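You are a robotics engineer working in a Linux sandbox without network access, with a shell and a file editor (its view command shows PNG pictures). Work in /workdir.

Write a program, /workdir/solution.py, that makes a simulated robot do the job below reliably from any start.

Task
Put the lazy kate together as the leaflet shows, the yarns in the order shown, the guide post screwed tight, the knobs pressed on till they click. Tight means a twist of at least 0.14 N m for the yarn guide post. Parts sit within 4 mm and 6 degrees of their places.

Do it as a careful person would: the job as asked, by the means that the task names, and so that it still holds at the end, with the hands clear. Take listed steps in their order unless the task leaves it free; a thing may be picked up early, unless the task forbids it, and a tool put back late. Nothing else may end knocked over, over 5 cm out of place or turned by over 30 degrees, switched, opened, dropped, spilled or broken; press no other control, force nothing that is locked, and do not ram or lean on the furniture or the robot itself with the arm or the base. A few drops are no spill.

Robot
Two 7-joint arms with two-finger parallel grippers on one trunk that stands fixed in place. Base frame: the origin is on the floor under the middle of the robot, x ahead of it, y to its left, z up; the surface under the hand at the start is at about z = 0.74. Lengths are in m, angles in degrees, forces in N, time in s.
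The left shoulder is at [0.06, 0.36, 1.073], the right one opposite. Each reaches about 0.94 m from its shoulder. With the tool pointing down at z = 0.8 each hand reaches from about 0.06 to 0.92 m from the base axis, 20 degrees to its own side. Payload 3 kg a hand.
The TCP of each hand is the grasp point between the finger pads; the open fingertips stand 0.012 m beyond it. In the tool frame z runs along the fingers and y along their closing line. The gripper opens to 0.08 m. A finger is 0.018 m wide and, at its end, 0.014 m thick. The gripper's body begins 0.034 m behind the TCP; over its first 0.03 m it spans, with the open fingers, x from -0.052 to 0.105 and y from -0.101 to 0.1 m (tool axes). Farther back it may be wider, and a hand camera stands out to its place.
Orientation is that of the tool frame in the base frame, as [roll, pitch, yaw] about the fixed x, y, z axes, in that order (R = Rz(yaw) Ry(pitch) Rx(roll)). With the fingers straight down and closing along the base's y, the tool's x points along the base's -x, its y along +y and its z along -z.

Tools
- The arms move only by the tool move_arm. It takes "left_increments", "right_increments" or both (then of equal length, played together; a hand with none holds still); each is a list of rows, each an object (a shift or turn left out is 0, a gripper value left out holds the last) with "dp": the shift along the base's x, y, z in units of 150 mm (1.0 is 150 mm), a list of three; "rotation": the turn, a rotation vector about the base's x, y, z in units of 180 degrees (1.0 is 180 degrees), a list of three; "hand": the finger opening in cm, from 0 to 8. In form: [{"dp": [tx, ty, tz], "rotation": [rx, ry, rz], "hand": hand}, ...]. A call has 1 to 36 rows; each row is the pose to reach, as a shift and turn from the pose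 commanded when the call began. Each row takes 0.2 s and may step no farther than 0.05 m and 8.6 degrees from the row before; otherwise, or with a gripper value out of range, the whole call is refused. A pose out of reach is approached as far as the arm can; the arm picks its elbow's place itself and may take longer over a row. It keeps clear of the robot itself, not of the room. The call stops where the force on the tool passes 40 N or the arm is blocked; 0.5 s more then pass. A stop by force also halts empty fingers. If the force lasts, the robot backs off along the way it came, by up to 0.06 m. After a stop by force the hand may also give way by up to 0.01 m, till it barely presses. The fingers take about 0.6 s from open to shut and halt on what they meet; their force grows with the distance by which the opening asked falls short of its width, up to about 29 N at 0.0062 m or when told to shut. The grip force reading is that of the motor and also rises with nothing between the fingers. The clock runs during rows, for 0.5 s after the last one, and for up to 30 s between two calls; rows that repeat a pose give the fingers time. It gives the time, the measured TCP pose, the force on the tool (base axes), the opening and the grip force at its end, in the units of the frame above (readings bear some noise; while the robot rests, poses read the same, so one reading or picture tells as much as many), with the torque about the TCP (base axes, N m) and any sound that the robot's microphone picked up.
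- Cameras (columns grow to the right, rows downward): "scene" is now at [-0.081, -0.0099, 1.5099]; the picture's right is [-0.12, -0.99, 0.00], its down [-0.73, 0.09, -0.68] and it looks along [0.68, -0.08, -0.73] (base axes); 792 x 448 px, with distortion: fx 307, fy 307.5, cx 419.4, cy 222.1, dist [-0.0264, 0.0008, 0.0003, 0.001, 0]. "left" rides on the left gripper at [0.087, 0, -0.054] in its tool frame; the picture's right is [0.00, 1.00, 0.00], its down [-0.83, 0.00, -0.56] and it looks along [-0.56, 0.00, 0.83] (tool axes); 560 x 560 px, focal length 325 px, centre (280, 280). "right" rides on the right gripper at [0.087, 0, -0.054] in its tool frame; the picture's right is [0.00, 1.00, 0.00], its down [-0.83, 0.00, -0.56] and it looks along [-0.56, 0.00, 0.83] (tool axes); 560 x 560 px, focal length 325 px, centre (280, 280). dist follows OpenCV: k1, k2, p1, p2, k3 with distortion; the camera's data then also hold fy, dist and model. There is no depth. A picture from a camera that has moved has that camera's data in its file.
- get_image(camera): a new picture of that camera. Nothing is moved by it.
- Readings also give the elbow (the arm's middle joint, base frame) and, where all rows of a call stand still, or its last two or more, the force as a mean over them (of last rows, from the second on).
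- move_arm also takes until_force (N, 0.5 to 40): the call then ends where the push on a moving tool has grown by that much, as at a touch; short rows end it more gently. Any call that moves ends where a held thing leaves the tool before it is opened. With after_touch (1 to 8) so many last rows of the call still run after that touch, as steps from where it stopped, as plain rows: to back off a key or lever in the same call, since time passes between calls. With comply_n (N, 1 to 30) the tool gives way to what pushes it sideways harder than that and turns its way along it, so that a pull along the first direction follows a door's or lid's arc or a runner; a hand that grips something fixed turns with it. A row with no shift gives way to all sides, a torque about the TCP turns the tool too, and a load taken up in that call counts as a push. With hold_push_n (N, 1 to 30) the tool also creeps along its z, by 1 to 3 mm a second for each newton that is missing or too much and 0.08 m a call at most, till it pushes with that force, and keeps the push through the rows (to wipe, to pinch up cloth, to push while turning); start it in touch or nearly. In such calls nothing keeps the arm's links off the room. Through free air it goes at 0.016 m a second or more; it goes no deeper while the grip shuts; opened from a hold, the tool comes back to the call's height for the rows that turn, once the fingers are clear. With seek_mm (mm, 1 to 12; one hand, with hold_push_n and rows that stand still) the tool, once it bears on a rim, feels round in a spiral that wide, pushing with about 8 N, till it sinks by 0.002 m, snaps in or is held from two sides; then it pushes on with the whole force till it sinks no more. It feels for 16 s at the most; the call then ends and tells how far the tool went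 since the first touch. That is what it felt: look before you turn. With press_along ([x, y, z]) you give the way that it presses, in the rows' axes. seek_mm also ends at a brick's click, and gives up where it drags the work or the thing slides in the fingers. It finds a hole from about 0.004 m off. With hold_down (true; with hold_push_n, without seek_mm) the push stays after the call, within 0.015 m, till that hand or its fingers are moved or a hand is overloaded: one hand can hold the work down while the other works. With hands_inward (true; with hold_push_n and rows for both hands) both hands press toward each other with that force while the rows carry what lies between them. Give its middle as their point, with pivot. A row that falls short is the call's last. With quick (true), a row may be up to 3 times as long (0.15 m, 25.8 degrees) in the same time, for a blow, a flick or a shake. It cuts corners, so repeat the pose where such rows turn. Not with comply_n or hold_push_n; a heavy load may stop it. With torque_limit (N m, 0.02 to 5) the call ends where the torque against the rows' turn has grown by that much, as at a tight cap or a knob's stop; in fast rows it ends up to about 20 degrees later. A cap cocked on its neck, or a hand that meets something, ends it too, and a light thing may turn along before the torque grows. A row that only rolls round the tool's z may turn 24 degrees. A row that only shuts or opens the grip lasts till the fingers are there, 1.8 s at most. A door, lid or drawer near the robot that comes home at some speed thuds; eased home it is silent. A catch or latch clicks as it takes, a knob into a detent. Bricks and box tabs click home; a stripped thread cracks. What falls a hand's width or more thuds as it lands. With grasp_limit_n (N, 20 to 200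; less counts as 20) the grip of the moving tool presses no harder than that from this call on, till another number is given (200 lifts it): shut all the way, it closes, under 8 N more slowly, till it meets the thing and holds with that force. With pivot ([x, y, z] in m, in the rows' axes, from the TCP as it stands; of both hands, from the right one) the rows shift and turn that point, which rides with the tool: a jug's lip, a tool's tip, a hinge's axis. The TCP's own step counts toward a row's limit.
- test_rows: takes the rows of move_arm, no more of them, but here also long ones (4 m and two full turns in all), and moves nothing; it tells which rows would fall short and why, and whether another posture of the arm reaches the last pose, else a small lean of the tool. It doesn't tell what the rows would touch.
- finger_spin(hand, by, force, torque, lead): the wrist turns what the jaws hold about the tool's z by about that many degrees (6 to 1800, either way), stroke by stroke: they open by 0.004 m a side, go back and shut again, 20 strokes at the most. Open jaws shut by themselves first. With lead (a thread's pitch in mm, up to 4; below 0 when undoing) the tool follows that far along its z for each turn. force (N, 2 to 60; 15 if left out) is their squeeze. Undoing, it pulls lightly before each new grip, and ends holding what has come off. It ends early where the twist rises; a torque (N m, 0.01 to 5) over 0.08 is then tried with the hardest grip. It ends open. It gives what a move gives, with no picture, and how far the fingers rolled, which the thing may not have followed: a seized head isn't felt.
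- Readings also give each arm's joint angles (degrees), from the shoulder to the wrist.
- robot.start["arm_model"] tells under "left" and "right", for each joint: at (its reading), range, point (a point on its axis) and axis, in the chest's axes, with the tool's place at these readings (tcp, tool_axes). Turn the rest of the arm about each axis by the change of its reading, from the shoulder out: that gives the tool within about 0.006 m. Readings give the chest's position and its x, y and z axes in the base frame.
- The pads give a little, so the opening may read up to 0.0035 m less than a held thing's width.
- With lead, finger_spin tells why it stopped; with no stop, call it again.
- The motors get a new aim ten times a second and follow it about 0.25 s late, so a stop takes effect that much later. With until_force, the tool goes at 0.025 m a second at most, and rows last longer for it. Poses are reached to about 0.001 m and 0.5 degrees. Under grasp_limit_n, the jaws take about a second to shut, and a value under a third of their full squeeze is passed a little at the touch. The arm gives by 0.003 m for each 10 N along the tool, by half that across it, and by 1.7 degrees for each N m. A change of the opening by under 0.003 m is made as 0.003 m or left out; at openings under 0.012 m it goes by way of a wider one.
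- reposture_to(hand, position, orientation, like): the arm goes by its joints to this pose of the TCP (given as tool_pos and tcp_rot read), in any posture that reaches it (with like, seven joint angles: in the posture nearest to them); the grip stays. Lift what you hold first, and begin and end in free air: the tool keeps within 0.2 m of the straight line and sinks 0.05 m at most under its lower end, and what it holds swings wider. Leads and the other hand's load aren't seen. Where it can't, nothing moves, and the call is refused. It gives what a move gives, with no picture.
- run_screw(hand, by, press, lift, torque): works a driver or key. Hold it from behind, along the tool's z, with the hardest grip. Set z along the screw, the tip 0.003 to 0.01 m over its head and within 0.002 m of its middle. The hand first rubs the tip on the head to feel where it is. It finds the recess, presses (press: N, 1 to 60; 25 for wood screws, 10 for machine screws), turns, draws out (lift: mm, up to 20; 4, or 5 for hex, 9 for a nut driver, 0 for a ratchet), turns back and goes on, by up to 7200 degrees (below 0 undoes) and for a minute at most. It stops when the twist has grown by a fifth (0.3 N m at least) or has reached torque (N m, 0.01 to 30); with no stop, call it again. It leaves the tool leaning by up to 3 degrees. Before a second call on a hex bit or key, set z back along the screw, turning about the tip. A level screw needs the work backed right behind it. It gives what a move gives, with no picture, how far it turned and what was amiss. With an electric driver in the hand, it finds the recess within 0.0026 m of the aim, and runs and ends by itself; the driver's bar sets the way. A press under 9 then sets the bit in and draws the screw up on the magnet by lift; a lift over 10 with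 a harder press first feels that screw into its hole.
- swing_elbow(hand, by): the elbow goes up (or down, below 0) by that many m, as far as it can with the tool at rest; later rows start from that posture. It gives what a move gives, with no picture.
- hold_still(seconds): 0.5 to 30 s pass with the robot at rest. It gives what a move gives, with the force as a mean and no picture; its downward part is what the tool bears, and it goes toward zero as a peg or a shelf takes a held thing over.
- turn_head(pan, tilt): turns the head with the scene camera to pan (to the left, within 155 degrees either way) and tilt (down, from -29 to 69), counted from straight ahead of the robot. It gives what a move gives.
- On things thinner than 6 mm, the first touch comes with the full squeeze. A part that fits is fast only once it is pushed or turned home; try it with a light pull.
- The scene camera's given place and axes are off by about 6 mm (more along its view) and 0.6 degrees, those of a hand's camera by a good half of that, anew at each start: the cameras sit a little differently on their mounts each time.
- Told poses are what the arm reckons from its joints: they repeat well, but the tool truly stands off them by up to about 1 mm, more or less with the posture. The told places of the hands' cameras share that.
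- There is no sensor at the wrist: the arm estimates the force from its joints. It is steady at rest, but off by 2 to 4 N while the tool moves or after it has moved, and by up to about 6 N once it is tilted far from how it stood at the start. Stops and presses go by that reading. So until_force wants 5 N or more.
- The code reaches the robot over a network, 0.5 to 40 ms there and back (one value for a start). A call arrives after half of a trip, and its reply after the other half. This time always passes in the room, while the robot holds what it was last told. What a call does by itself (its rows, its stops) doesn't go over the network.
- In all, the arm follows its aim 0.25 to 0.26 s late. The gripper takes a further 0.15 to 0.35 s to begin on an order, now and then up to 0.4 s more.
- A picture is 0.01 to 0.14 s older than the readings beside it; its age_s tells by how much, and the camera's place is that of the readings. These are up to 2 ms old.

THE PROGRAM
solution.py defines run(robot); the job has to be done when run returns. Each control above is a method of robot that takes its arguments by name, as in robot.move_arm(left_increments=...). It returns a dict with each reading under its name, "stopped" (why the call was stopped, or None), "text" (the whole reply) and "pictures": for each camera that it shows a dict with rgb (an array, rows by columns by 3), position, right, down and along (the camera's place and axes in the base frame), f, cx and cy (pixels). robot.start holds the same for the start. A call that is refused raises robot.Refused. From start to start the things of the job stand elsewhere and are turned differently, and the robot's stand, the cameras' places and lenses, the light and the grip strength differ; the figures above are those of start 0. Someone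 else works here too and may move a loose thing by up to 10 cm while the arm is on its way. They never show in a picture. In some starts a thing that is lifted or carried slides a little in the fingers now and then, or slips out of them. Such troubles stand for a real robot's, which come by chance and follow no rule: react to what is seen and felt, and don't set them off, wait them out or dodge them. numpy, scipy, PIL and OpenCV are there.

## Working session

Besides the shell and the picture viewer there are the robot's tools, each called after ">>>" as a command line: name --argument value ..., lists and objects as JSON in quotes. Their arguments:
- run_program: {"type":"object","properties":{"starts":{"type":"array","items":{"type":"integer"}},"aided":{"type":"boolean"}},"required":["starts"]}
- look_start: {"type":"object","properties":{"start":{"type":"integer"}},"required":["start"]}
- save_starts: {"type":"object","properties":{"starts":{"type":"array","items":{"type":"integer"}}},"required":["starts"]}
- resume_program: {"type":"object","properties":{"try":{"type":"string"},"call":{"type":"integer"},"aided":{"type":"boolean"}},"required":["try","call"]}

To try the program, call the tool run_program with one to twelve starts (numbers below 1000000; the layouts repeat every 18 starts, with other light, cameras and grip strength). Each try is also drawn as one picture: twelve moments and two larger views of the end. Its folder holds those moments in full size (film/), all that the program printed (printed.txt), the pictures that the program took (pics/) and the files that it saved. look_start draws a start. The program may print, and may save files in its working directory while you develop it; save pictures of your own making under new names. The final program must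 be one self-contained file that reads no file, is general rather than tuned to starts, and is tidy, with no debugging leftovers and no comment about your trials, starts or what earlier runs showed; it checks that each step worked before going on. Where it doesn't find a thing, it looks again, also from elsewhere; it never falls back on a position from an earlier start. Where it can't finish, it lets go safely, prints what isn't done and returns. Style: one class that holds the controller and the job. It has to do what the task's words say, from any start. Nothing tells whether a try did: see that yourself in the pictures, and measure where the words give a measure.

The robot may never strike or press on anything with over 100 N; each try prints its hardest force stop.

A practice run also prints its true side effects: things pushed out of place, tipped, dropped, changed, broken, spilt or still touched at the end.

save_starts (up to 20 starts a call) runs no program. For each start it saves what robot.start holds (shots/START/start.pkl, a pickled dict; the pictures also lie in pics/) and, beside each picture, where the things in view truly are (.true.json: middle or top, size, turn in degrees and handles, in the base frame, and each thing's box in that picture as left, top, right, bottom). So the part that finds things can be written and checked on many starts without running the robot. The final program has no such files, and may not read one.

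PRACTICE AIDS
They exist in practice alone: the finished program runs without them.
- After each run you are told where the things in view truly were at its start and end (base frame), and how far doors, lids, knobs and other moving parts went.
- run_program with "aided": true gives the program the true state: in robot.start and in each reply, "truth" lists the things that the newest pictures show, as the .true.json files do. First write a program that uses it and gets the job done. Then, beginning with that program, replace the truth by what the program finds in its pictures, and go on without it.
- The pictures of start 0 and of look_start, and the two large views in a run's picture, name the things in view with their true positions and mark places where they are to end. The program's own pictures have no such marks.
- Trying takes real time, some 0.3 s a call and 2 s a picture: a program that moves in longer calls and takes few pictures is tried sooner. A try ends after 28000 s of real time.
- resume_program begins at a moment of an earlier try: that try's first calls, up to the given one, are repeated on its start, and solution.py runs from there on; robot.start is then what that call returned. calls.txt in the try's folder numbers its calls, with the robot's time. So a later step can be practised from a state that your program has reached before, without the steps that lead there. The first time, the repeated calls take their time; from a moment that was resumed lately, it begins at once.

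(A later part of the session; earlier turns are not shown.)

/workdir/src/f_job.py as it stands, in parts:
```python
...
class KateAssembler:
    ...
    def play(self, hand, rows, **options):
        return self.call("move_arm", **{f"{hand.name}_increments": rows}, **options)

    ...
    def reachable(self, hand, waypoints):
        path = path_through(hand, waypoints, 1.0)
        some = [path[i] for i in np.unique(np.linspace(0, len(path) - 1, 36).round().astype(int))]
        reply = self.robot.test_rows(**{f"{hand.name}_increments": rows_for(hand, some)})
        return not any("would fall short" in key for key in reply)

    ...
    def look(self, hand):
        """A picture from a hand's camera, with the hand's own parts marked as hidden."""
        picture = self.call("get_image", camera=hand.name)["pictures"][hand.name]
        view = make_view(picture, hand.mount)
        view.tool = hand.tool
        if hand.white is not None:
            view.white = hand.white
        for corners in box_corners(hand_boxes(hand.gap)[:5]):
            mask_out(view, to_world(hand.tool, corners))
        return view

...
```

>>> run_program --starts '[1000,1001,1002,1003,1004,1005,1006,1007,1008,1009,1010,1011]'

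```text
start 1000: the program ran to its end; ended at 1051 s after 647 calls; force stops 0; side effects: none; picture: runs/026_start1000/film.png
truly, at the start (base frame, m): steel spindle middle [0.685, 0.095, 0.814], turned -90.0 degrees; cork brake pad middle [0.444, -0.127, 0.752], turned 79.0 degrees; red yarn bobbin middle [0.727, -0.438, 0.788], turned 165.0 degrees; steel spindle middle [0.685, 0.15, 0.814], turned -90.0 degrees; cork brake pad middle [0.636, 0.192, 0.752], turned 148.0 degrees; white yarn bobbin middle [0.539, -0.325, 0.788], turned -153.0 degrees; steel spindle middle [0.685, 0.205, 0.814], turned -90.0 degrees; cork brake pad middle [0.656, 0.277, 0.752], turned 157.0 degrees; blue yarn bobbin middle [0.577, -0.487, 0.788], turned -7.0 degrees; end knob middle [0.495, 0.077, 0.759], turned -115.0 degrees; end knob middle [0.492, 0.192, 0.759], turned -16.0 degrees; end knob middle [0.547, 0.25, 0.759], turned 59.0 degrees; yarn guide post middle [0.455, -0.452, 0.761], turned -49.0 degrees; kate base middle [0.575, -0.12, 0.77], turned -90.0 degrees; grey work board middle [0.595, -0.12, 0.757], turned -90.0 degrees; lazy kate leaflet middle [0.871, -0.157, 0.873], turned -88.0 degrees
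truly, at the end (base frame, m): steel spindle middle [0.597, -0.216, 0.819], turned -89.0 degrees; cork brake pad middle [0.596, -0.215, 0.782], turned 79.0 degrees; red yarn bobbin middle [0.597, -0.026, 0.827], turned -134.0 degrees; cork brake pad middle [0.596, -0.12, 0.782], turned 133.0 degrees; white yarn bobbin middle [0.596, -0.12, 0.827], turned -138.0 degrees; blue yarn bobbin middle [0.597, -0.216, 0.827], turned 8.0 degrees; end knob middle [0.597, -0.216, 0.883], turned -115.0 degrees; end knob middle [0.597, -0.12, 0.883], turned -16.0 degrees; end knob middle [0.597, -0.025, 0.883], turned 61.0 degrees; yarn guide post middle [0.527, -0.12, 0.816], turned 105.0 degrees
The guide post is in its place.
The right spindle is in its place.
The middle spindle is in its place.
The left spindle is in its place.
The right cork pad is in its place.
The middle cork pad is in its place.
The left cork pad is in its place.
Setback: the bobbin isn't where it was seen
The right bobbin is in its place.
The middle bobbin is in its place.
Setback: the bobbin has slipped out of the fingers
The left bobbin is in its place.
The right knob is in its place.
The middle knob is in its place.
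The left knob is in its place.
The lazy kate is assembled.

start 1001: the program ran to its end; ended at 987 s after 600 calls; force stops 0; side effects: none; picture: runs/026_start1001/film.png
truly, at the start (base frame, m): steel spindle middle [0.685, 0.095, 0.814], turned -90.0 degrees; cork brake pad middle [0.462, 0.103, 0.752], turned 93.0 degrees; red yarn bobbin middle [0.423, -0.274, 0.785], turned -168.0 degrees; steel spindle middle [0.685, 0.15, 0.814], turned -90.0 degrees; cork brake pad middle [0.613, 0.256, 0.752], turned -127.0 degrees; white yarn bobbin middle [0.455, -0.099, 0.788], turned -175.0 degrees; steel spindle middle [0.685, 0.205, 0.814], turned -90.0 degrees; cork brake pad middle [0.731, 0.276, 0.752], turned 110.0 degrees; blue yarn bobbin middle [0.463, -0.385, 0.788], turned 49.0 degrees; end knob middle [0.747, 0.144, 0.759], turned -35.0 degrees; end knob middle [0.549, 0.165, 0.759], turned 123.0 degrees; end knob middle [0.449, 0.011, 0.759], turned -80.0 degrees; yarn guide post middle [0.463, -0.464, 0.761], turned 29.0 degrees; kate base middle [0.575, -0.12, 0.77], turned -90.0 degrees; grey work board middle [0.595, -0.12, 0.757], turned -90.0 degrees; lazy kate leaflet middle [0.888, -0.12, 0.873], turned -92.0 degrees
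truly, at the end (base frame, m): steel spindle middle [0.596, -0.215, 0.819], turned -87.0 degrees; cork brake pad middle [0.596, -0.216, 0.782], turned 58.0 degrees; red yarn bobbin middle [0.596, -0.026, 0.827], turned -124.0 degrees; steel spindle middle [0.596, -0.121, 0.819], turned -90.0 degrees; cork brake pad middle [0.596, -0.12, 0.782], turned -127.0 degrees; white yarn bobbin middle [0.596, -0.12, 0.827], turned -174.0 degrees; blue yarn bobbin middle [0.596, -0.215, 0.827], turned 49.0 degrees; end knob middle [0.596, -0.025, 0.883], turned -36.0 degrees; end knob middle [0.596, -0.121, 0.883], turned 124.0 degrees; end knob middle [0.596, -0.215, 0.883], turned -80.0 degrees; yarn guide post middle [0.526, -0.121, 0.816], turned -79.0 degrees
The guide post is in its place.
The right spindle is in its place.
The middle spindle is in its place.
The left spindle is in its place.
Setback: the cork pad isn't where it was
The right cork pad is in its place.
The middle cork pad is in its place.
The left cork pad is in its place.
The right bobbin is in its place.
The middle bobbin is in its place.
The left bobbin is in its place.
The right knob is in its place.
The middle knob is in its place.
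The left knob is in its place.
The lazy kate is assembled.

start 1002: the program ran to its end; ended at 1082 s after 652 calls; force stops 0; side effects: none; picture: runs/026_start1002/film.png
truly, at the start (base frame, m): steel spindle middle [0.785, 0.095, 0.814], turned -90.0 degrees; cork brake pad middle [0.599, 0.246, 0.752], turned -93.0 degrees; red yarn bobbin middle [0.554, -0.314, 0.788], turned 119.0 degrees; steel spindle middle [0.785, 0.15, 0.814], turned -90.0 degrees; cork brake pad middle [0.857, 0.243, 0.751], turned -146.0 degrees; white yarn bobbin middle [0.767, -0.497, 0.788], turned 103.0 degrees; steel spindle middle [0.785, 0.205, 0.814], turned -90.0 degrees; cork brake pad middle [0.746, 0.275, 0.752], turned -41.0 degrees; blue yarn bobbin middle [0.687, -0.461, 0.788], turned -66.0 degrees; end knob middle [0.712, 0.137, 0.759], turned 22.0 degrees; end knob middle [0.576, 0.118, 0.759], turned 54.0 degrees; end knob middle [0.84, 0.141, 0.759], turned -112.0 degrees; yarn guide post middle [0.599, -0.444, 0.761], turned -126.0 degrees; kate base middle [0.675, -0.12, 0.77], turned -90.0 degrees; grey work board middle [0.695, -0.12, 0.757], turned -90.0 degrees
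truly, at the end (base frame, m): steel spindle middle [0.696, -0.215, 0.819], turned -89.0 degrees; cork brake pad middle [0.697, -0.215, 0.782], turned -97.0 degrees; red yarn bobbin middle [0.697, -0.025, 0.827], turned 162.0 degrees; steel spindle middle [0.697, -0.12, 0.819], turned -89.0 degrees; white yarn bobbin middle [0.697, -0.12, 0.827], turned 90.0 degrees; cork brake pad middle [0.697, -0.12, 0.782], turned 3.0 degrees; blue yarn bobbin middle [0.696, -0.215, 0.827], turned -66.0 degrees; end knob middle [0.697, -0.12, 0.883], turned 84.0 degrees; end knob middle [0.696, -0.025, 0.883], turned 42.0 degrees; end knob middle [0.696, -0.215, 0.883], turned -149.0 degrees; yarn guide post middle [0.627, -0.12, 0.816], turned 91.0 degrees
Setback: the guide post isn't where it was
The guide post is in its place.
The right spindle is in its place.
The middle spindle is in its place.
The left spindle is in its place.
The right cork pad is in its place.
The middle cork pad is in its place.
The left cork pad is in its place.
The right bobbin is in its place.
The middle bobbin is in its place.
The left bobbin is in its place.
The right knob is in its place.
The middle knob is in its place.
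The left knob is in its place.
The lazy kate is assembled.

start 1003: the program ran to its end; ended at 1042 s after 613 calls; force stops 0; side effects: none; picture: runs/026_start1003/film.png
truly, at the start (base frame, m): steel spindle middle [0.685, 0.145, 0.814], turned -90.0 degrees; cork brake pad middle [0.742, 0.229, 0.752], turned 156.0 degrees; red yarn bobbin middle [0.658, -0.403, 0.788], turned 61.0 degrees; steel spindle middle [0.685, 0.2, 0.814], turned -90.0 degrees; cork brake pad middle [0.533, 0.261, 0.752], turned 88.0 degrees; white yarn bobbin middle [0.531, -0.334, 0.788], turned 64.0 degrees; steel spindle middle [0.685, 0.255, 0.814], turned -90.0 degrees; cork brake pad middle [0.614, 0.238, 0.752], turned 149.0 degrees; blue yarn bobbin middle [0.748, -0.409, 0.788], turned 145.0 degrees; end knob middle [0.46, 0.009, 0.759], turned -13.0 degrees; end knob middle [0.427, 0.059, 0.755], turned 22.0 degrees; end knob middle [0.683, 0.311, 0.759], turned -97.0 degrees; yarn guide post middle [0.51, -0.397, 0.761], turned -105.0 degrees; kate base middle [0.575, -0.07, 0.77], turned -90.0 degrees; grey work board middle [0.595, -0.07, 0.757], turned -90.0 degrees
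truly, at the end (base frame, m): steel spindle middle [0.596, -0.166, 0.819], turned -91.0 degrees; red yarn bobbin middle [0.596, 0.024, 0.827], turned 76.0 degrees; white yarn bobbin middle [0.597, -0.07, 0.827], turned 65.0 degrees; cork brake pad middle [0.596, -0.165, 0.782], turned 155.0 degrees; blue yarn bobbin middle [0.597, -0.166, 0.827], turned 159.0 degrees; end knob middle [0.596, -0.166, 0.883], turned 2.0 degrees; end knob middle [0.597, -0.07, 0.883], turned 34.0 degrees; end knob middle [0.596, 0.025, 0.883], turned -97.0 degrees; yarn guide post middle [0.526, -0.071, 0.816], turned 69.0 degrees
The guide post is in its place.
The right spindle is in its place.
Setback: the spindle isn't where it was seen
The middle spindle is in its place.
The left spindle is in its place.
The right cork pad is in its place.
The middle cork pad is in its place.
The left cork pad is in its place.
The right bobbin is in its place.
The middle bobbin is in its place.
The left bobbin is in its place.
The right knob is in its place.
The middle knob is in its place.
The left knob is in its place.
The lazy kate is assembled.

start 1004: the program ran to its end; ended at 1075 s after 744 calls; force stops 0; side effects: none; picture: runs/026_start1004/film.png
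truly, at the start (base frame, m): steel spindle middle [0.685, 0.245, 0.814], turned -90.0 degrees; cork brake pad middle [0.528, 0.434, 0.751], turned -139.0 degrees; red yarn bobbin middle [0.672, -0.356, 0.788], turned -113.0 degrees; steel spindle middle [0.685, 0.3, 0.814], turned -90.0 degrees; cork brake pad middle [0.436, 0.208, 0.751], turned 154.0 degrees; white yarn bobbin middle [0.45, -0.168, 0.788], turned 157.0 degrees; steel spindle middle [0.685, 0.355, 0.814], turned -90.0 degrees; cork brake pad middle [0.734, 0.255, 0.752], turned -117.0 degrees; blue yarn bobbin middle [0.767, -0.239, 0.785], turned 99.0 degrees; end knob middle [0.473, -0.052, 0.759], turned -122.0 degrees; end knob middle [0.692, 0.419, 0.759], turned -38.0 degrees; end knob middle [0.747, 0.326, 0.759], turned 63.0 degrees; yarn guide post middle [0.514, -0.278, 0.761], turned 36.0 degrees; kate base middle [0.575, 0.03, 0.77], turned -90.0 degrees; grey work board middle [0.595, 0.03, 0.757], turned -90.0 degrees; lazy kate leaflet middle [0.892, 0.062, 0.873], turned -93.0 degrees
truly, at the end (base frame, m): cork brake pad middle [0.528, 0.434, 0.751], turned -139.0 degrees; red yarn bobbin middle [0.672, -0.356, 0.788], turned -113.0 degrees; steel spindle middle [0.597, -0.065, 0.819], turned -89.0 degrees; cork brake pad middle [0.436, 0.208, 0.751], turned 154.0 degrees; white yarn bobbin middle [0.45, -0.168, 0.788], turned 157.0 degrees; steel spindle middle [0.597, 0.03, 0.819], turned -90.0 degrees; cork brake pad middle [0.734, 0.255, 0.752], turned -117.0 degrees; blue yarn bobbin middle [0.767, -0.239, 0.785], turned 98.0 degrees; end knob middle [0.473, -0.052, 0.759], turned -122.0 degrees; end knob middle [0.692, 0.419, 0.759], turned -38.0 degrees; end knob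 middle [0.747, 0.326, 0.759], turned 63.0 degrees; yarn guide post middle [0.526, 0.029, 0.816], turned -100.0 degrees
Setback: the guide post isn't where it was seen
Setback: the guide post has slipped out of the fingers
The guide post is in its place.
Setback: the spindle has slipped out of the fingers
The right spindle is in its place.
The middle spindle is in its place.
Setback: the spindle had to be pushed clear
Setback: the spindle isn't where it was seen
Setback: the spindle isn't where it was seen
Setback: the spindle isn't where it was seen
Setback: the spindle isn't where it was seen
Setback: the spindle isn't where it was seen
Setback: no left spindle is found
Setback: the spindle isn't where it was seen
Setback: the spindle isn't where it was seen
Setback: the spindle isn't where it was seen
Setback: the spindle isn't where it was seen
Setback: the spindle isn't where it was seen
Giving up: too many setbacks
Not done: left spindle, right cork pad, middle cork pad, left cork pad, right bobbin, middle bobbin, left bobbin, right knob, middle knob, left knob

start 1005: the program ran to its end; ended at 1022 s after 622 calls; force stops 0; side effects: none; picture: runs/026_start1005/film.png
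truly, at the start (base frame, m): steel spindle middle [0.785, 0.195, 0.814], turned -90.0 degrees; cork brake pad middle [0.555, 0.058, 0.752], turned 89.0 degrees; red yarn bobbin middle [0.555, -0.268, 0.788], turned 99.0 degrees; steel spindle middle [0.785, 0.25, 0.814], turned -90.0 degrees; cork brake pad middle [0.69, 0.307, 0.752], turned -153.0 degrees; white yarn bobbin middle [0.553, -0.151, 0.788], turned 104.0 degrees; steel spindle middle [0.785, 0.305, 0.814], turned -90.0 degrees; cork brake pad middle [0.569, 0.206, 0.752], turned -177.0 degrees; blue yarn bobbin middle [0.776, -0.346, 0.788], turned 160.0 degrees; end knob middle [0.696, 0.392, 0.755], turned 131.0 degrees; end knob middle [0.643, 0.225, 0.759], turned 109.0 degrees; end knob middle [0.77, 0.36, 0.759], turned 157.0 degrees; yarn guide post middle [0.645, -0.385, 0.761], turned -159.0 degrees; kate base middle [0.675, -0.02, 0.77], turned -90.0 degrees; grey work board middle [0.695, -0.02, 0.757], turned -90.0 degrees
truly, at the end (base frame, m): cork brake pad middle [0.696, -0.115, 0.782], turned 104.0 degrees; red yarn bobbin middle [0.697, 0.074, 0.827], turned 116.0 degrees; white yarn bobbin middle [0.697, -0.02, 0.827], turned 102.0 degrees; blue yarn bobbin middle [0.696, -0.115, 0.827], turned 175.0 degrees; end knob middle [0.696, -0.02, 0.883], turned 131.0 degrees; end knob middle [0.697, 0.074, 0.883], turned 108.0 degrees; end knob middle [0.696, -0.115, 0.883], turned -151.0 degrees; yarn guide post middle [0.626, -0.02, 0.816], turned -90.0 degrees
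The guide post is in its place.
The right spindle is in its place.
The middle spindle is in its place.
The left spindle is in its place.
The right cork pad is in its place.
Setback: the cork pad isn't where it was
The middle cork pad is in its place.
The left cork pad is in its place.
The right bobbin is in its place.
The middle bobbin is in its place.
The left bobbin is in its place.
The right knob is in its place.
The middle knob is in its place.
The left knob is in its place.
The lazy kate is assembled.

start 1006: the program ran to its end; ended at 975 s after 581 calls; force stops 0; side effects: none; picture: runs/026_start1006/film.png
truly, at the start (base frame, m): steel spindle middle [0.685, 0.195, 0.814], turned -90.0 degrees; cork brake pad middle [0.527, 0.302, 0.752], turned -100.0 degrees; red yarn bobbin middle [0.763, -0.322, 0.786], turned 104.0 degrees; steel spindle middle [0.685, 0.25, 0.814], turned -90.0 degrees; cork brake pad middle [0.433, 0.183, 0.75], turned -126.0 degrees; white yarn bobbin middle [0.668, -0.419, 0.788], turned 163.0 degrees; steel spindle middle [0.685, 0.305, 0.814], turned -90.0 degrees; cork brake pad middle [0.745, 0.37, 0.752], turned -163.0 degrees; blue yarn bobbin middle [0.482, -0.252, 0.788], turned -75.0 degrees; end knob middle [0.603, 0.246, 0.759], turned -174.0 degrees; end knob middle [0.442, -0.005, 0.759], turned -42.0 degrees; end knob middle [0.495, 0.369, 0.759], turned -20.0 degrees; yarn guide post middle [0.49, -0.351, 0.761], turned -105.0 degrees; kate base middle [0.575, -0.02, 0.77], turned -90.0 degrees; grey work board middle [0.595, -0.02, 0.757], turned -90.0 degrees; lazy kate leaflet middle [0.889, 0.033, 0.873], turned -89.0 degrees
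truly, at the end (base frame, m): red yarn bobbin middle [0.596, 0.074, 0.827], turned 136.0 degrees; cork brake pad middle [0.597, -0.115, 0.782], turned -97.0 degrees; white yarn bobbin middle [0.598, -0.021, 0.827], turned -151.0 degrees; blue yarn bobbin middle [0.598, -0.116, 0.827], turned -105.0 degrees; end knob middle [0.597, 0.075, 0.883], turned -176.0 degrees; end knob middle [0.597, -0.116, 0.883], turned -42.0 degrees; end knob middle [0.597, -0.021, 0.883], turned -19.0 degrees; yarn guide post middle [0.527, -0.02, 0.816], turned 104.0 degrees
The guide post is in its place.
The right spindle is in its place.
The middle spindle is in its place.
The left spindle is in its place.
The right cork pad is in its place.
The middle cork pad is in its place.
The left cork pad is in its place.
The right bobbin is in its place.
The middle bobbin is in its place.
The left bobbin is in its place.
The right knob is in its place.
The middle knob is in its place.
The left knob is in its place.
The lazy kate is assembled.

start 1007: the program ran to its end; ended at 918 s after 553 calls; force stops 0; side effects: none; picture: runs/026_start1007/film.png
truly, at the start (base frame, m): steel spindle middle [0.685, 0.095, 0.814], turned -90.0 degrees; cork brake pad middle [0.458, -0.131, 0.752], turned -74.0 degrees; red yarn bobbin middle [0.641, -0.463, 0.788], turned -141.0 degrees; steel spindle middle [0.685, 0.15, 0.814], turned -90.0 degrees; cork brake pad middle [0.729, 0.214, 0.752], turned 2.0 degrees; white yarn bobbin middle [0.559, -0.448, 0.788], turned 87.0 degrees; steel spindle middle [0.685, 0.205, 0.814], turned -90.0 degrees; cork brake pad middle [0.467, 0.076, 0.752], turned -109.0 degrees; blue yarn bobbin middle [0.568, -0.335, 0.788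], turned 27.0 degrees; end knob middle [0.589, 0.094, 0.759], turned -2.0 degrees; end knob middle [0.734, 0.269, 0.759], turned -82.0 degrees; end knob middle [0.627, 0.266, 0.759], turned 112.0 degrees; yarn guide post middle [0.511, -0.517, 0.761], turned -20.0 degrees; kate base middle [0.575, -0.12, 0.77], turned -90.0 degrees; grey work board middle [0.595, -0.12, 0.757], turned -90.0 degrees; lazy kate leaflet middle [0.884, -0.155, 0.873], turned -91.0 degrees
truly, at the end (base frame, m): cork brake pad middle [0.597, -0.216, 0.782], turned -45.0 degrees; red yarn bobbin middle [0.597, -0.026, 0.827], turned -141.0 degrees; white yarn bobbin middle [0.597, -0.121, 0.827], turned 84.0 degrees; cork brake pad middle [0.597, -0.121, 0.782], turned -115.0 degrees; blue yarn bobbin middle [0.598, -0.216, 0.827], turned 28.0 degrees; end knob middle [0.597, -0.216, 0.883], turned -18.0 degrees; end knob middle [0.597, -0.025, 0.883], turned -82.0 degrees; end knob middle [0.597, -0.12, 0.883], turned 113.0 degrees; yarn guide post middle [0.527, -0.121, 0.816], turned 92.0 degrees
The guide post is in its place.
The right spindle is in its place.
The middle spindle is in its place.
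The left spindle is in its place.
The right cork pad is in its place.
The middle cork pad is in its place.
The left cork pad is in its place.
The right bobbin is in its place.
The middle bobbin is in its place.
The left bobbin is in its place.
The right knob is in its place.
The middle knob is in its place.
The left knob is in its place.
The lazy kate is assembled.

start 1008: the program ran to its end; ended at 981 s after 587 calls; force stops 0; side effects: none; picture: runs/026_start1008/film.png
truly, at the start (base frame, m): steel spindle middle [0.785, 0.195, 0.814], turned -90.0 degrees; cork brake pad middle [0.547, 0.089, 0.752], turned -137.0 degrees; red yarn bobbin middle [0.571, -0.241, 0.788], turned 52.0 degrees; steel spindle middle [0.785, 0.25, 0.814], turned -90.0 degrees; cork brake pad middle [0.86, 0.357, 0.75], turned -106.0 degrees; white yarn bobbin middle [0.846, -0.372, 0.788], turned 47.0 degrees; steel spindle middle [0.785, 0.305, 0.814], turned -90.0 degrees; cork brake pad middle [0.853, 0.258, 0.752], turned 64.0 degrees; blue yarn bobbin middle [0.849, -0.28, 0.788], turned 111.0 degrees; end knob middle [0.685, 0.196, 0.759], turned 93.0 degrees; end knob middle [0.553, 0.147, 0.759], turned -41.0 degrees; end knob middle [0.753, 0.37, 0.759], turned -6.0 degrees; yarn guide post middle [0.641, -0.378, 0.761], turned 161.0 degrees; kate base middle [0.675, -0.02, 0.77], turned -90.0 degrees; grey work board middle [0.695, -0.02, 0.757], turned -90.0 degrees
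truly, at the end (base frame, m): steel spindle middle [0.697, -0.116, 0.819], turned -76.0 degrees; cork brake pad middle [0.697, -0.115, 0.782], turned -137.0 degrees; red yarn bobbin middle [0.697, 0.073, 0.827], turned 80.0 degrees; white yarn bobbin middle [0.697, -0.022, 0.827], turned 82.0 degrees; blue yarn bobbin middle [0.697, -0.116, 0.827], turned 111.0 degrees; end knob middle [0.697, -0.116, 0.883], turned 93.0 degrees; end knob middle [0.697, 0.074, 0.883], turned -26.0 degrees; end knob middle [0.697, -0.021, 0.883], turned -6.0 degrees; yarn guide post middle [0.627, -0.021, 0.816], turned 103.0 degrees
The guide post is in its place.
The right spindle is in its place.
The middle spindle is in its place.
The left spindle is in its place.
The right cork pad is in its place.
The middle cork pad is in its place.
The left cork pad is in its place.
Setback: the bobbin isn't where it was seen
The right bobbin is in its place.
The middle bobbin is in its place.
The left bobbin is in its place.
The right knob is in its place.
The middle knob is in its place.
The left knob is in its place.
The lazy kate is assembled.

start 1009: the program ran to its end; ended at 380 s after 219 calls; force stops 6, the hardest at 46 N; side effects: none; picture: runs/026_start1009/film.png
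truly, at the start (base frame, m): steel spindle middle [0.735, 0.195, 0.814], turned -90.0 degrees; cork brake pad middle [0.487, 0.149, 0.751], turned 168.0 degrees; red yarn bobbin middle [0.734, -0.26, 0.788], turned 135.0 degrees; steel spindle middle [0.735, 0.25, 0.814], turned -90.0 degrees; cork brake pad middle [0.795, 0.251, 0.752], turned 45.0 degrees; white yarn bobbin middle [0.753, -0.402, 0.788], turned -14.0 degrees; steel spindle middle [0.735, 0.305, 0.814], turned -90.0 degrees; cork brake pad middle [0.485, 0.227, 0.751], turned -137.0 degrees; blue yarn bobbin middle [0.5, -0.26, 0.788], turned -155.0 degrees; end knob middle [0.745, 0.345, 0.759], turned 60.0 degrees; end knob middle [0.519, 0.391, 0.755], turned 98.0 degrees; end knob middle [0.546, 0.186, 0.759], turned -160.0 degrees; yarn guide post middle [0.589, -0.403, 0.761], turned 120.0 degrees; kate base middle [0.625, -0.02, 0.77], turned -90.0 degrees; grey work board middle [0.645, -0.02, 0.757], turned -90.0 degrees
truly, at the end (base frame, m): steel spindle middle [0.735, 0.195, 0.814], turned -91.0 degrees; cork brake pad middle [0.486, 0.149, 0.751], turned 168.0 degrees; red yarn bobbin middle [0.734, -0.26, 0.788], turned 135.0 degrees; steel spindle middle [0.735, 0.25, 0.814], turned -90.0 degrees; cork brake pad middle [0.795, 0.251, 0.752], turned 45.0 degrees; white yarn bobbin middle [0.753, -0.402, 0.788], turned -14.0 degrees; steel spindle middle [0.735, 0.305, 0.814], turned -90.0 degrees; cork brake pad middle [0.485, 0.227, 0.751], turned -137.0 degrees; blue yarn bobbin middle [0.5, -0.26, 0.788], turned -155.0 degrees; end knob middle [0.745, 0.345, 0.759], turned 60.0 degrees; end knob middle [0.519, 0.392, 0.755], turned 98.0 degrees; end knob middle [0.546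, 0.186, 0.759], turned -160.0 degrees; yarn guide post middle [0.577, -0.02, 0.816], turned -89.0 degrees
The guide post is in its place.
Setback: the left arm didn't get there: None
Setback: the left arm didn't get there: stopped in row 2 (left hand): the force on the tool passed its limit at 46 N (the readings are from after the stop); the commanded pose is now the measured one
Setback: the left arm didn't get there: None
Setback: the left arm didn't get there: stopped in row 2 (left hand): the force on the tool passed its limit at 45 N (the readings are from after the stop); the commanded pose is now the measured one
Setback: the left arm didn't get there: None
Setback: the left arm didn't get there: stopped in row 2 (left hand): the force on the tool passed its limit at 45 N (the readings are from after the stop); the commanded pose is now the measured one
Setback: the left arm didn't get there: None
Setback: the left arm didn't get there: stopped in row 2 (left hand): the force on the tool passed its limit at 46 N (the readings are from after the stop); the commanded pose is now the measured one
Setback: the left arm didn't get there: None
Setback: the left arm didn't get there: stopped in row 2 (left hand): the force on the tool passed its limit at 45 N (the readings are from after the stop); the commanded pose is now the measured one
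Setback: the left arm didn't get there: None
Setback: the left arm didn't get there: stopped in row 2 (left hand): the force on the tool passed its limit at 46 N (the readings are from after the stop); the commanded pose is now the measured one
Giving up: too many setbacks
Not done: right spindle, middle spindle, left spindle, right cork pad, middle cork pad, left cork pad, right bobbin, middle bobbin, left bobbin, right knob, middle knob, left knob

start 1010: the program ran to its end; ended at 954 s after 565 calls; force stops 0; side effects: none; picture: runs/026_start1010/film.png
truly, at the start (base frame, m): steel spindle middle [0.685, 0.245, 0.814], turned -90.0 degrees; cork brake pad middle [0.516, 0.44, 0.75], turned -21.0 degrees; red yarn bobbin middle [0.444, -0.077, 0.788], turned 69.0 degrees; steel spindle middle [0.685, 0.3, 0.814], turned -90.0 degrees; cork brake pad middle [0.74, 0.355, 0.752], turned -62.0 degrees; white yarn bobbin middle [0.449, -0.223, 0.788], turned 151.0 degrees; steel spindle middle [0.685, 0.355, 0.814], turned -90.0 degrees; cork brake pad middle [0.668, 0.409, 0.752], turned -76.0 degrees; blue yarn bobbin middle [0.669, -0.383, 0.786], turned 0.0 degrees; end knob middle [0.474, 0.219, 0.759], turned -52.0 degrees; end knob middle [0.592, 0.295, 0.759], turned 102.0 degrees; end knob middle [0.445, 0.082, 0.759], turned 156.0 degrees; yarn guide post middle [0.485, -0.361, 0.761], turned -31.0 degrees; kate base middle [0.575, 0.03, 0.77], turned -90.0 degrees; grey work board middle [0.595, 0.03, 0.757], turned -90.0 degrees
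truly, at the end (base frame, m): red yarn bobbin middle [0.597, 0.124, 0.827], turned 70.0 degrees; steel spindle middle [0.597, 0.029, 0.819], turned -94.0 degrees; white yarn bobbin middle [0.597, 0.028, 0.827], turned 151.0 degrees; blue yarn bobbin middle [0.597, -0.066, 0.827], turned 0.0 degrees; end knob middle [0.596, 0.124, 0.883], turned -67.0 degrees; end knob middle [0.597, -0.066, 0.883], turned 73.0 degrees; end knob middle [0.597, 0.029, 0.883], turned 156.0 degrees; yarn guide post middle [0.527, 0.029, 0.816], turned 106.0 degrees
The guide post is in its place.
The right spindle is in its place.
The middle spindle is in its place.
The left spindle is in its place.
The right cork pad is in its place.
The middle cork pad is in its place.
The left cork pad is in its place.
The right bobbin is in its place.
The middle bobbin is in its place.
The left bobbin is in its place.
The right knob is in its place.
The middle knob is in its place.
The left knob is in its place.
The lazy kate is assembled.

start 1011: the program ran to its end; ended at 978 s after 585 calls; force stops 0; side effects: none; picture: runs/026_start1011/film.png
truly, at the start (base frame, m): steel spindle middle [0.735, 0.045, 0.814], turned -90.0 degrees; cork brake pad middle [0.65, 0.035, 0.752], turned -90.0 degrees; red yarn bobbin middle [0.751, -0.436, 0.788], turned -16.0 degrees; steel spindle middle [0.735, 0.1, 0.814], turned -90.0 degrees; cork brake pad middle [0.502, -0.02, 0.752], turned 106.0 degrees; white yarn bobbin middle [0.627, -0.478, 0.788], turned 75.0 degrees; steel spindle middle [0.735, 0.155, 0.814], turned -90.0 degrees; cork brake pad middle [0.807, 0.166, 0.751], turned -3.0 degrees; blue yarn bobbin middle [0.504, -0.364, 0.788], turned -154.0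 degrees; end knob middle [0.554, 0.014, 0.759], turned 91.0 degrees; end knob middle [0.677, 0.214, 0.759], turned -7.0 degrees; end knob middle [0.63, 0.228, 0.759], turned 23.0 degrees; yarn guide post middle [0.6, -0.556, 0.761], turned 36.0 degrees; kate base middle [0.625, -0.17, 0.77], turned -90.0 degrees; grey work board middle [0.645, -0.17, 0.757], turned -90.0 degrees
truly, at the end (base frame, m): cork brake pad middle [0.646, -0.265, 0.782], turned -89.0 degrees; red yarn bobbin middle [0.647, -0.076, 0.827], turned 13.0 degrees; steel spindle middle [0.646, -0.17, 0.819], turned -91.0 degrees; cork brake pad middle [0.646, -0.17, 0.782], turned 106.0 degrees; white yarn bobbin middle [0.646, -0.17, 0.827], turned 120.0 degrees; cork brake pad middle [0.646, -0.075, 0.782], turned -19.0 degrees; blue yarn bobbin middle [0.646, -0.265, 0.827], turned -149.0 degrees; end knob middle [0.646, -0.075, 0.883], turned 135.0 degrees; end knob middle [0.646, -0.265, 0.883], turned -8.0 degrees; end knob middle [0.646, -0.17, 0.883], turned 64.0 degrees; yarn guide post middle [0.576, -0.17, 0.816], turned 87.0 degrees
The guide post is in its place.
The right spindle is in its place.
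Setback: the spindle isn't where it was seen
The middle spindle is in its place.
The left spindle is in its place.
The right cork pad is in its place.
The middle cork pad is in its place.
The left cork pad is in its place.
The right bobbin is in its place.
The middle bobbin is in its place.
The left bobbin is in its place.
The right knob is in its place.
The middle knob is in its place.
The left knob is in its place.
The lazy kate is assembled.
```

```bash
cd /workdir; ls runs/026_start1009 runs/026_start1009/film; ls runs/026_start1009/pics | tail -8; awk '$2>275' runs/026_start1009/calls.txt | paste -sd' ' | sed 's/ s / /g; s/move_arm/M/g; s/test_rows/T/g; s/get_image/I/g' | cut -c1-1500
```

```text
runs/026_start1009:
calls.txt
film
film.png
pics
printed.txt
solution.py

runs/026_start1009/film:
00_0s.png
01_17s.png
02_38s.png
03_62s.png
04_78s.png
05_95s.png
06_114s.png
07_136s.png
08_161s.png
09_203s.png
10_300s.png
11_380s.png
204_right.json
204_right.png
208_right.json
208_right.png
220_right.json
220_right.png
223_right.json
223_right.png
181 299.8 finger_spin 182 345.4 finger_spin 183 346.1 M 184 348.1 M 185 348.2 T 186 349.1 M 187 349.1 I 188 349.3 T 189 352.8 M 190 352.9 I 191 353.1 T 192 357.7 M 193 359.7 M 194 359.8 T 195 363.9 M 196 364.0 T 197 365.0 M 198 365.1 T 199 366.1 M 200 366.2 T 201 367.2 M 202 367.3 T 203 368.2 M 204 368.4 T 205 369.3 M 206 369.4 T 207 370.4 M 208 370.5 T 209 371.5 M 210 371.6 T 211 372.5 M 212 372.7 T 213 373.6 M 214 373.8 T 215 374.7 M 216 374.8 T 217 375.8 M 218 375.8 T 219 380.4 M
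```

View /workdir/runs/026_start1009/film.png

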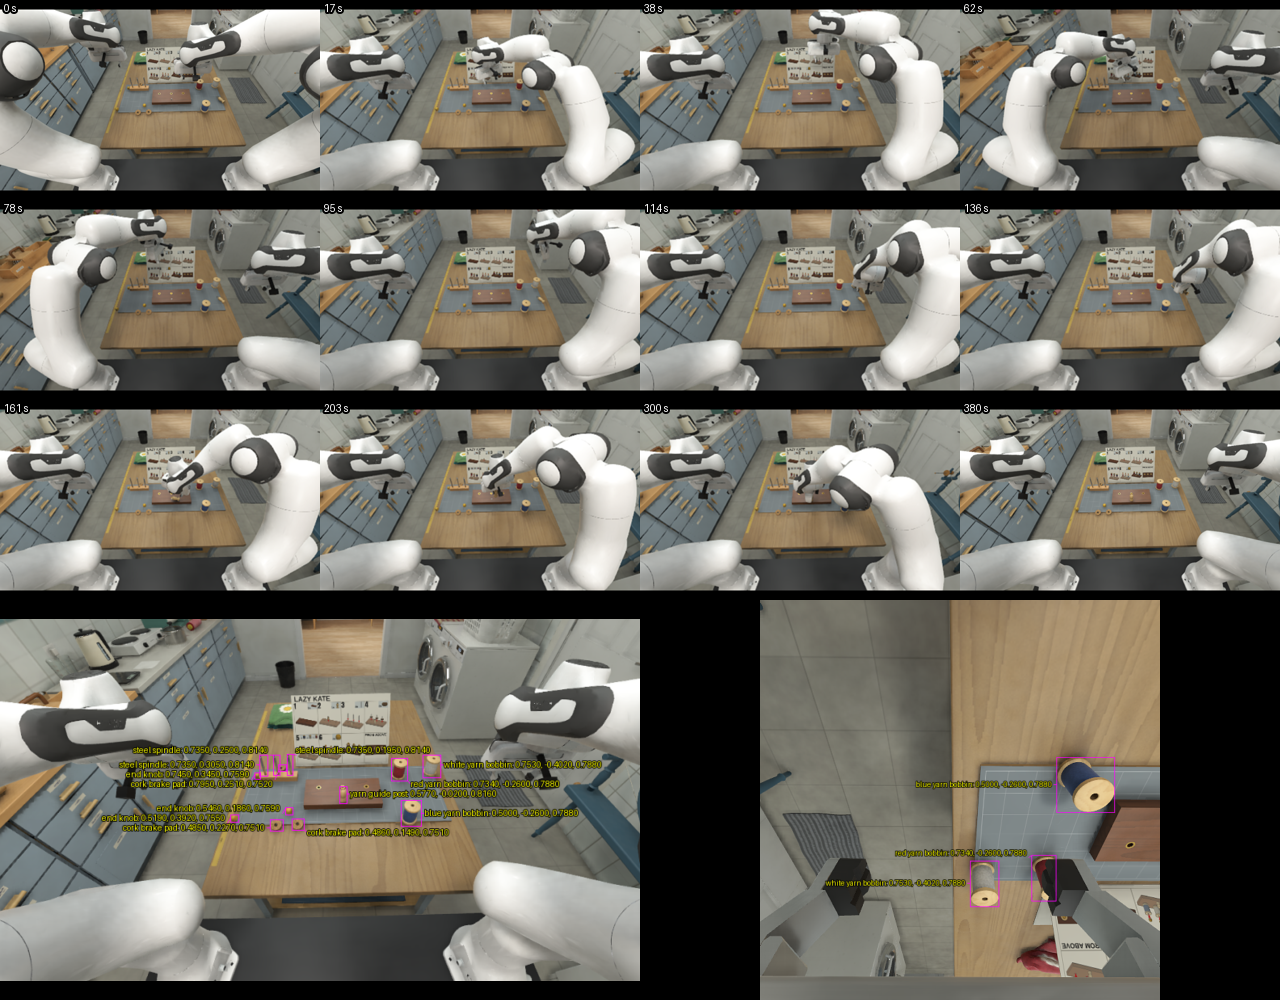

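```bash
cd /workdir; ls runs | tail -20; wc -l src/*.py
```

```text
021_start11
021_start115
021_start123
021_start125
022_start17
023_start17
024_start17
025_start17
026_start1000
026_start1001
026_start1002
026_start1003
026_start1004
026_start1005
026_start1006
026_start1007
026_start1008
026_start1009
026_start1010
026_start1011
   111 src/a_head.py
   230 src/b_geom.py
   161 src/c_view.py
   392 src/d_find.py
   508 src/e_plan.py
   675 src/f_job.py
  2077 total
```

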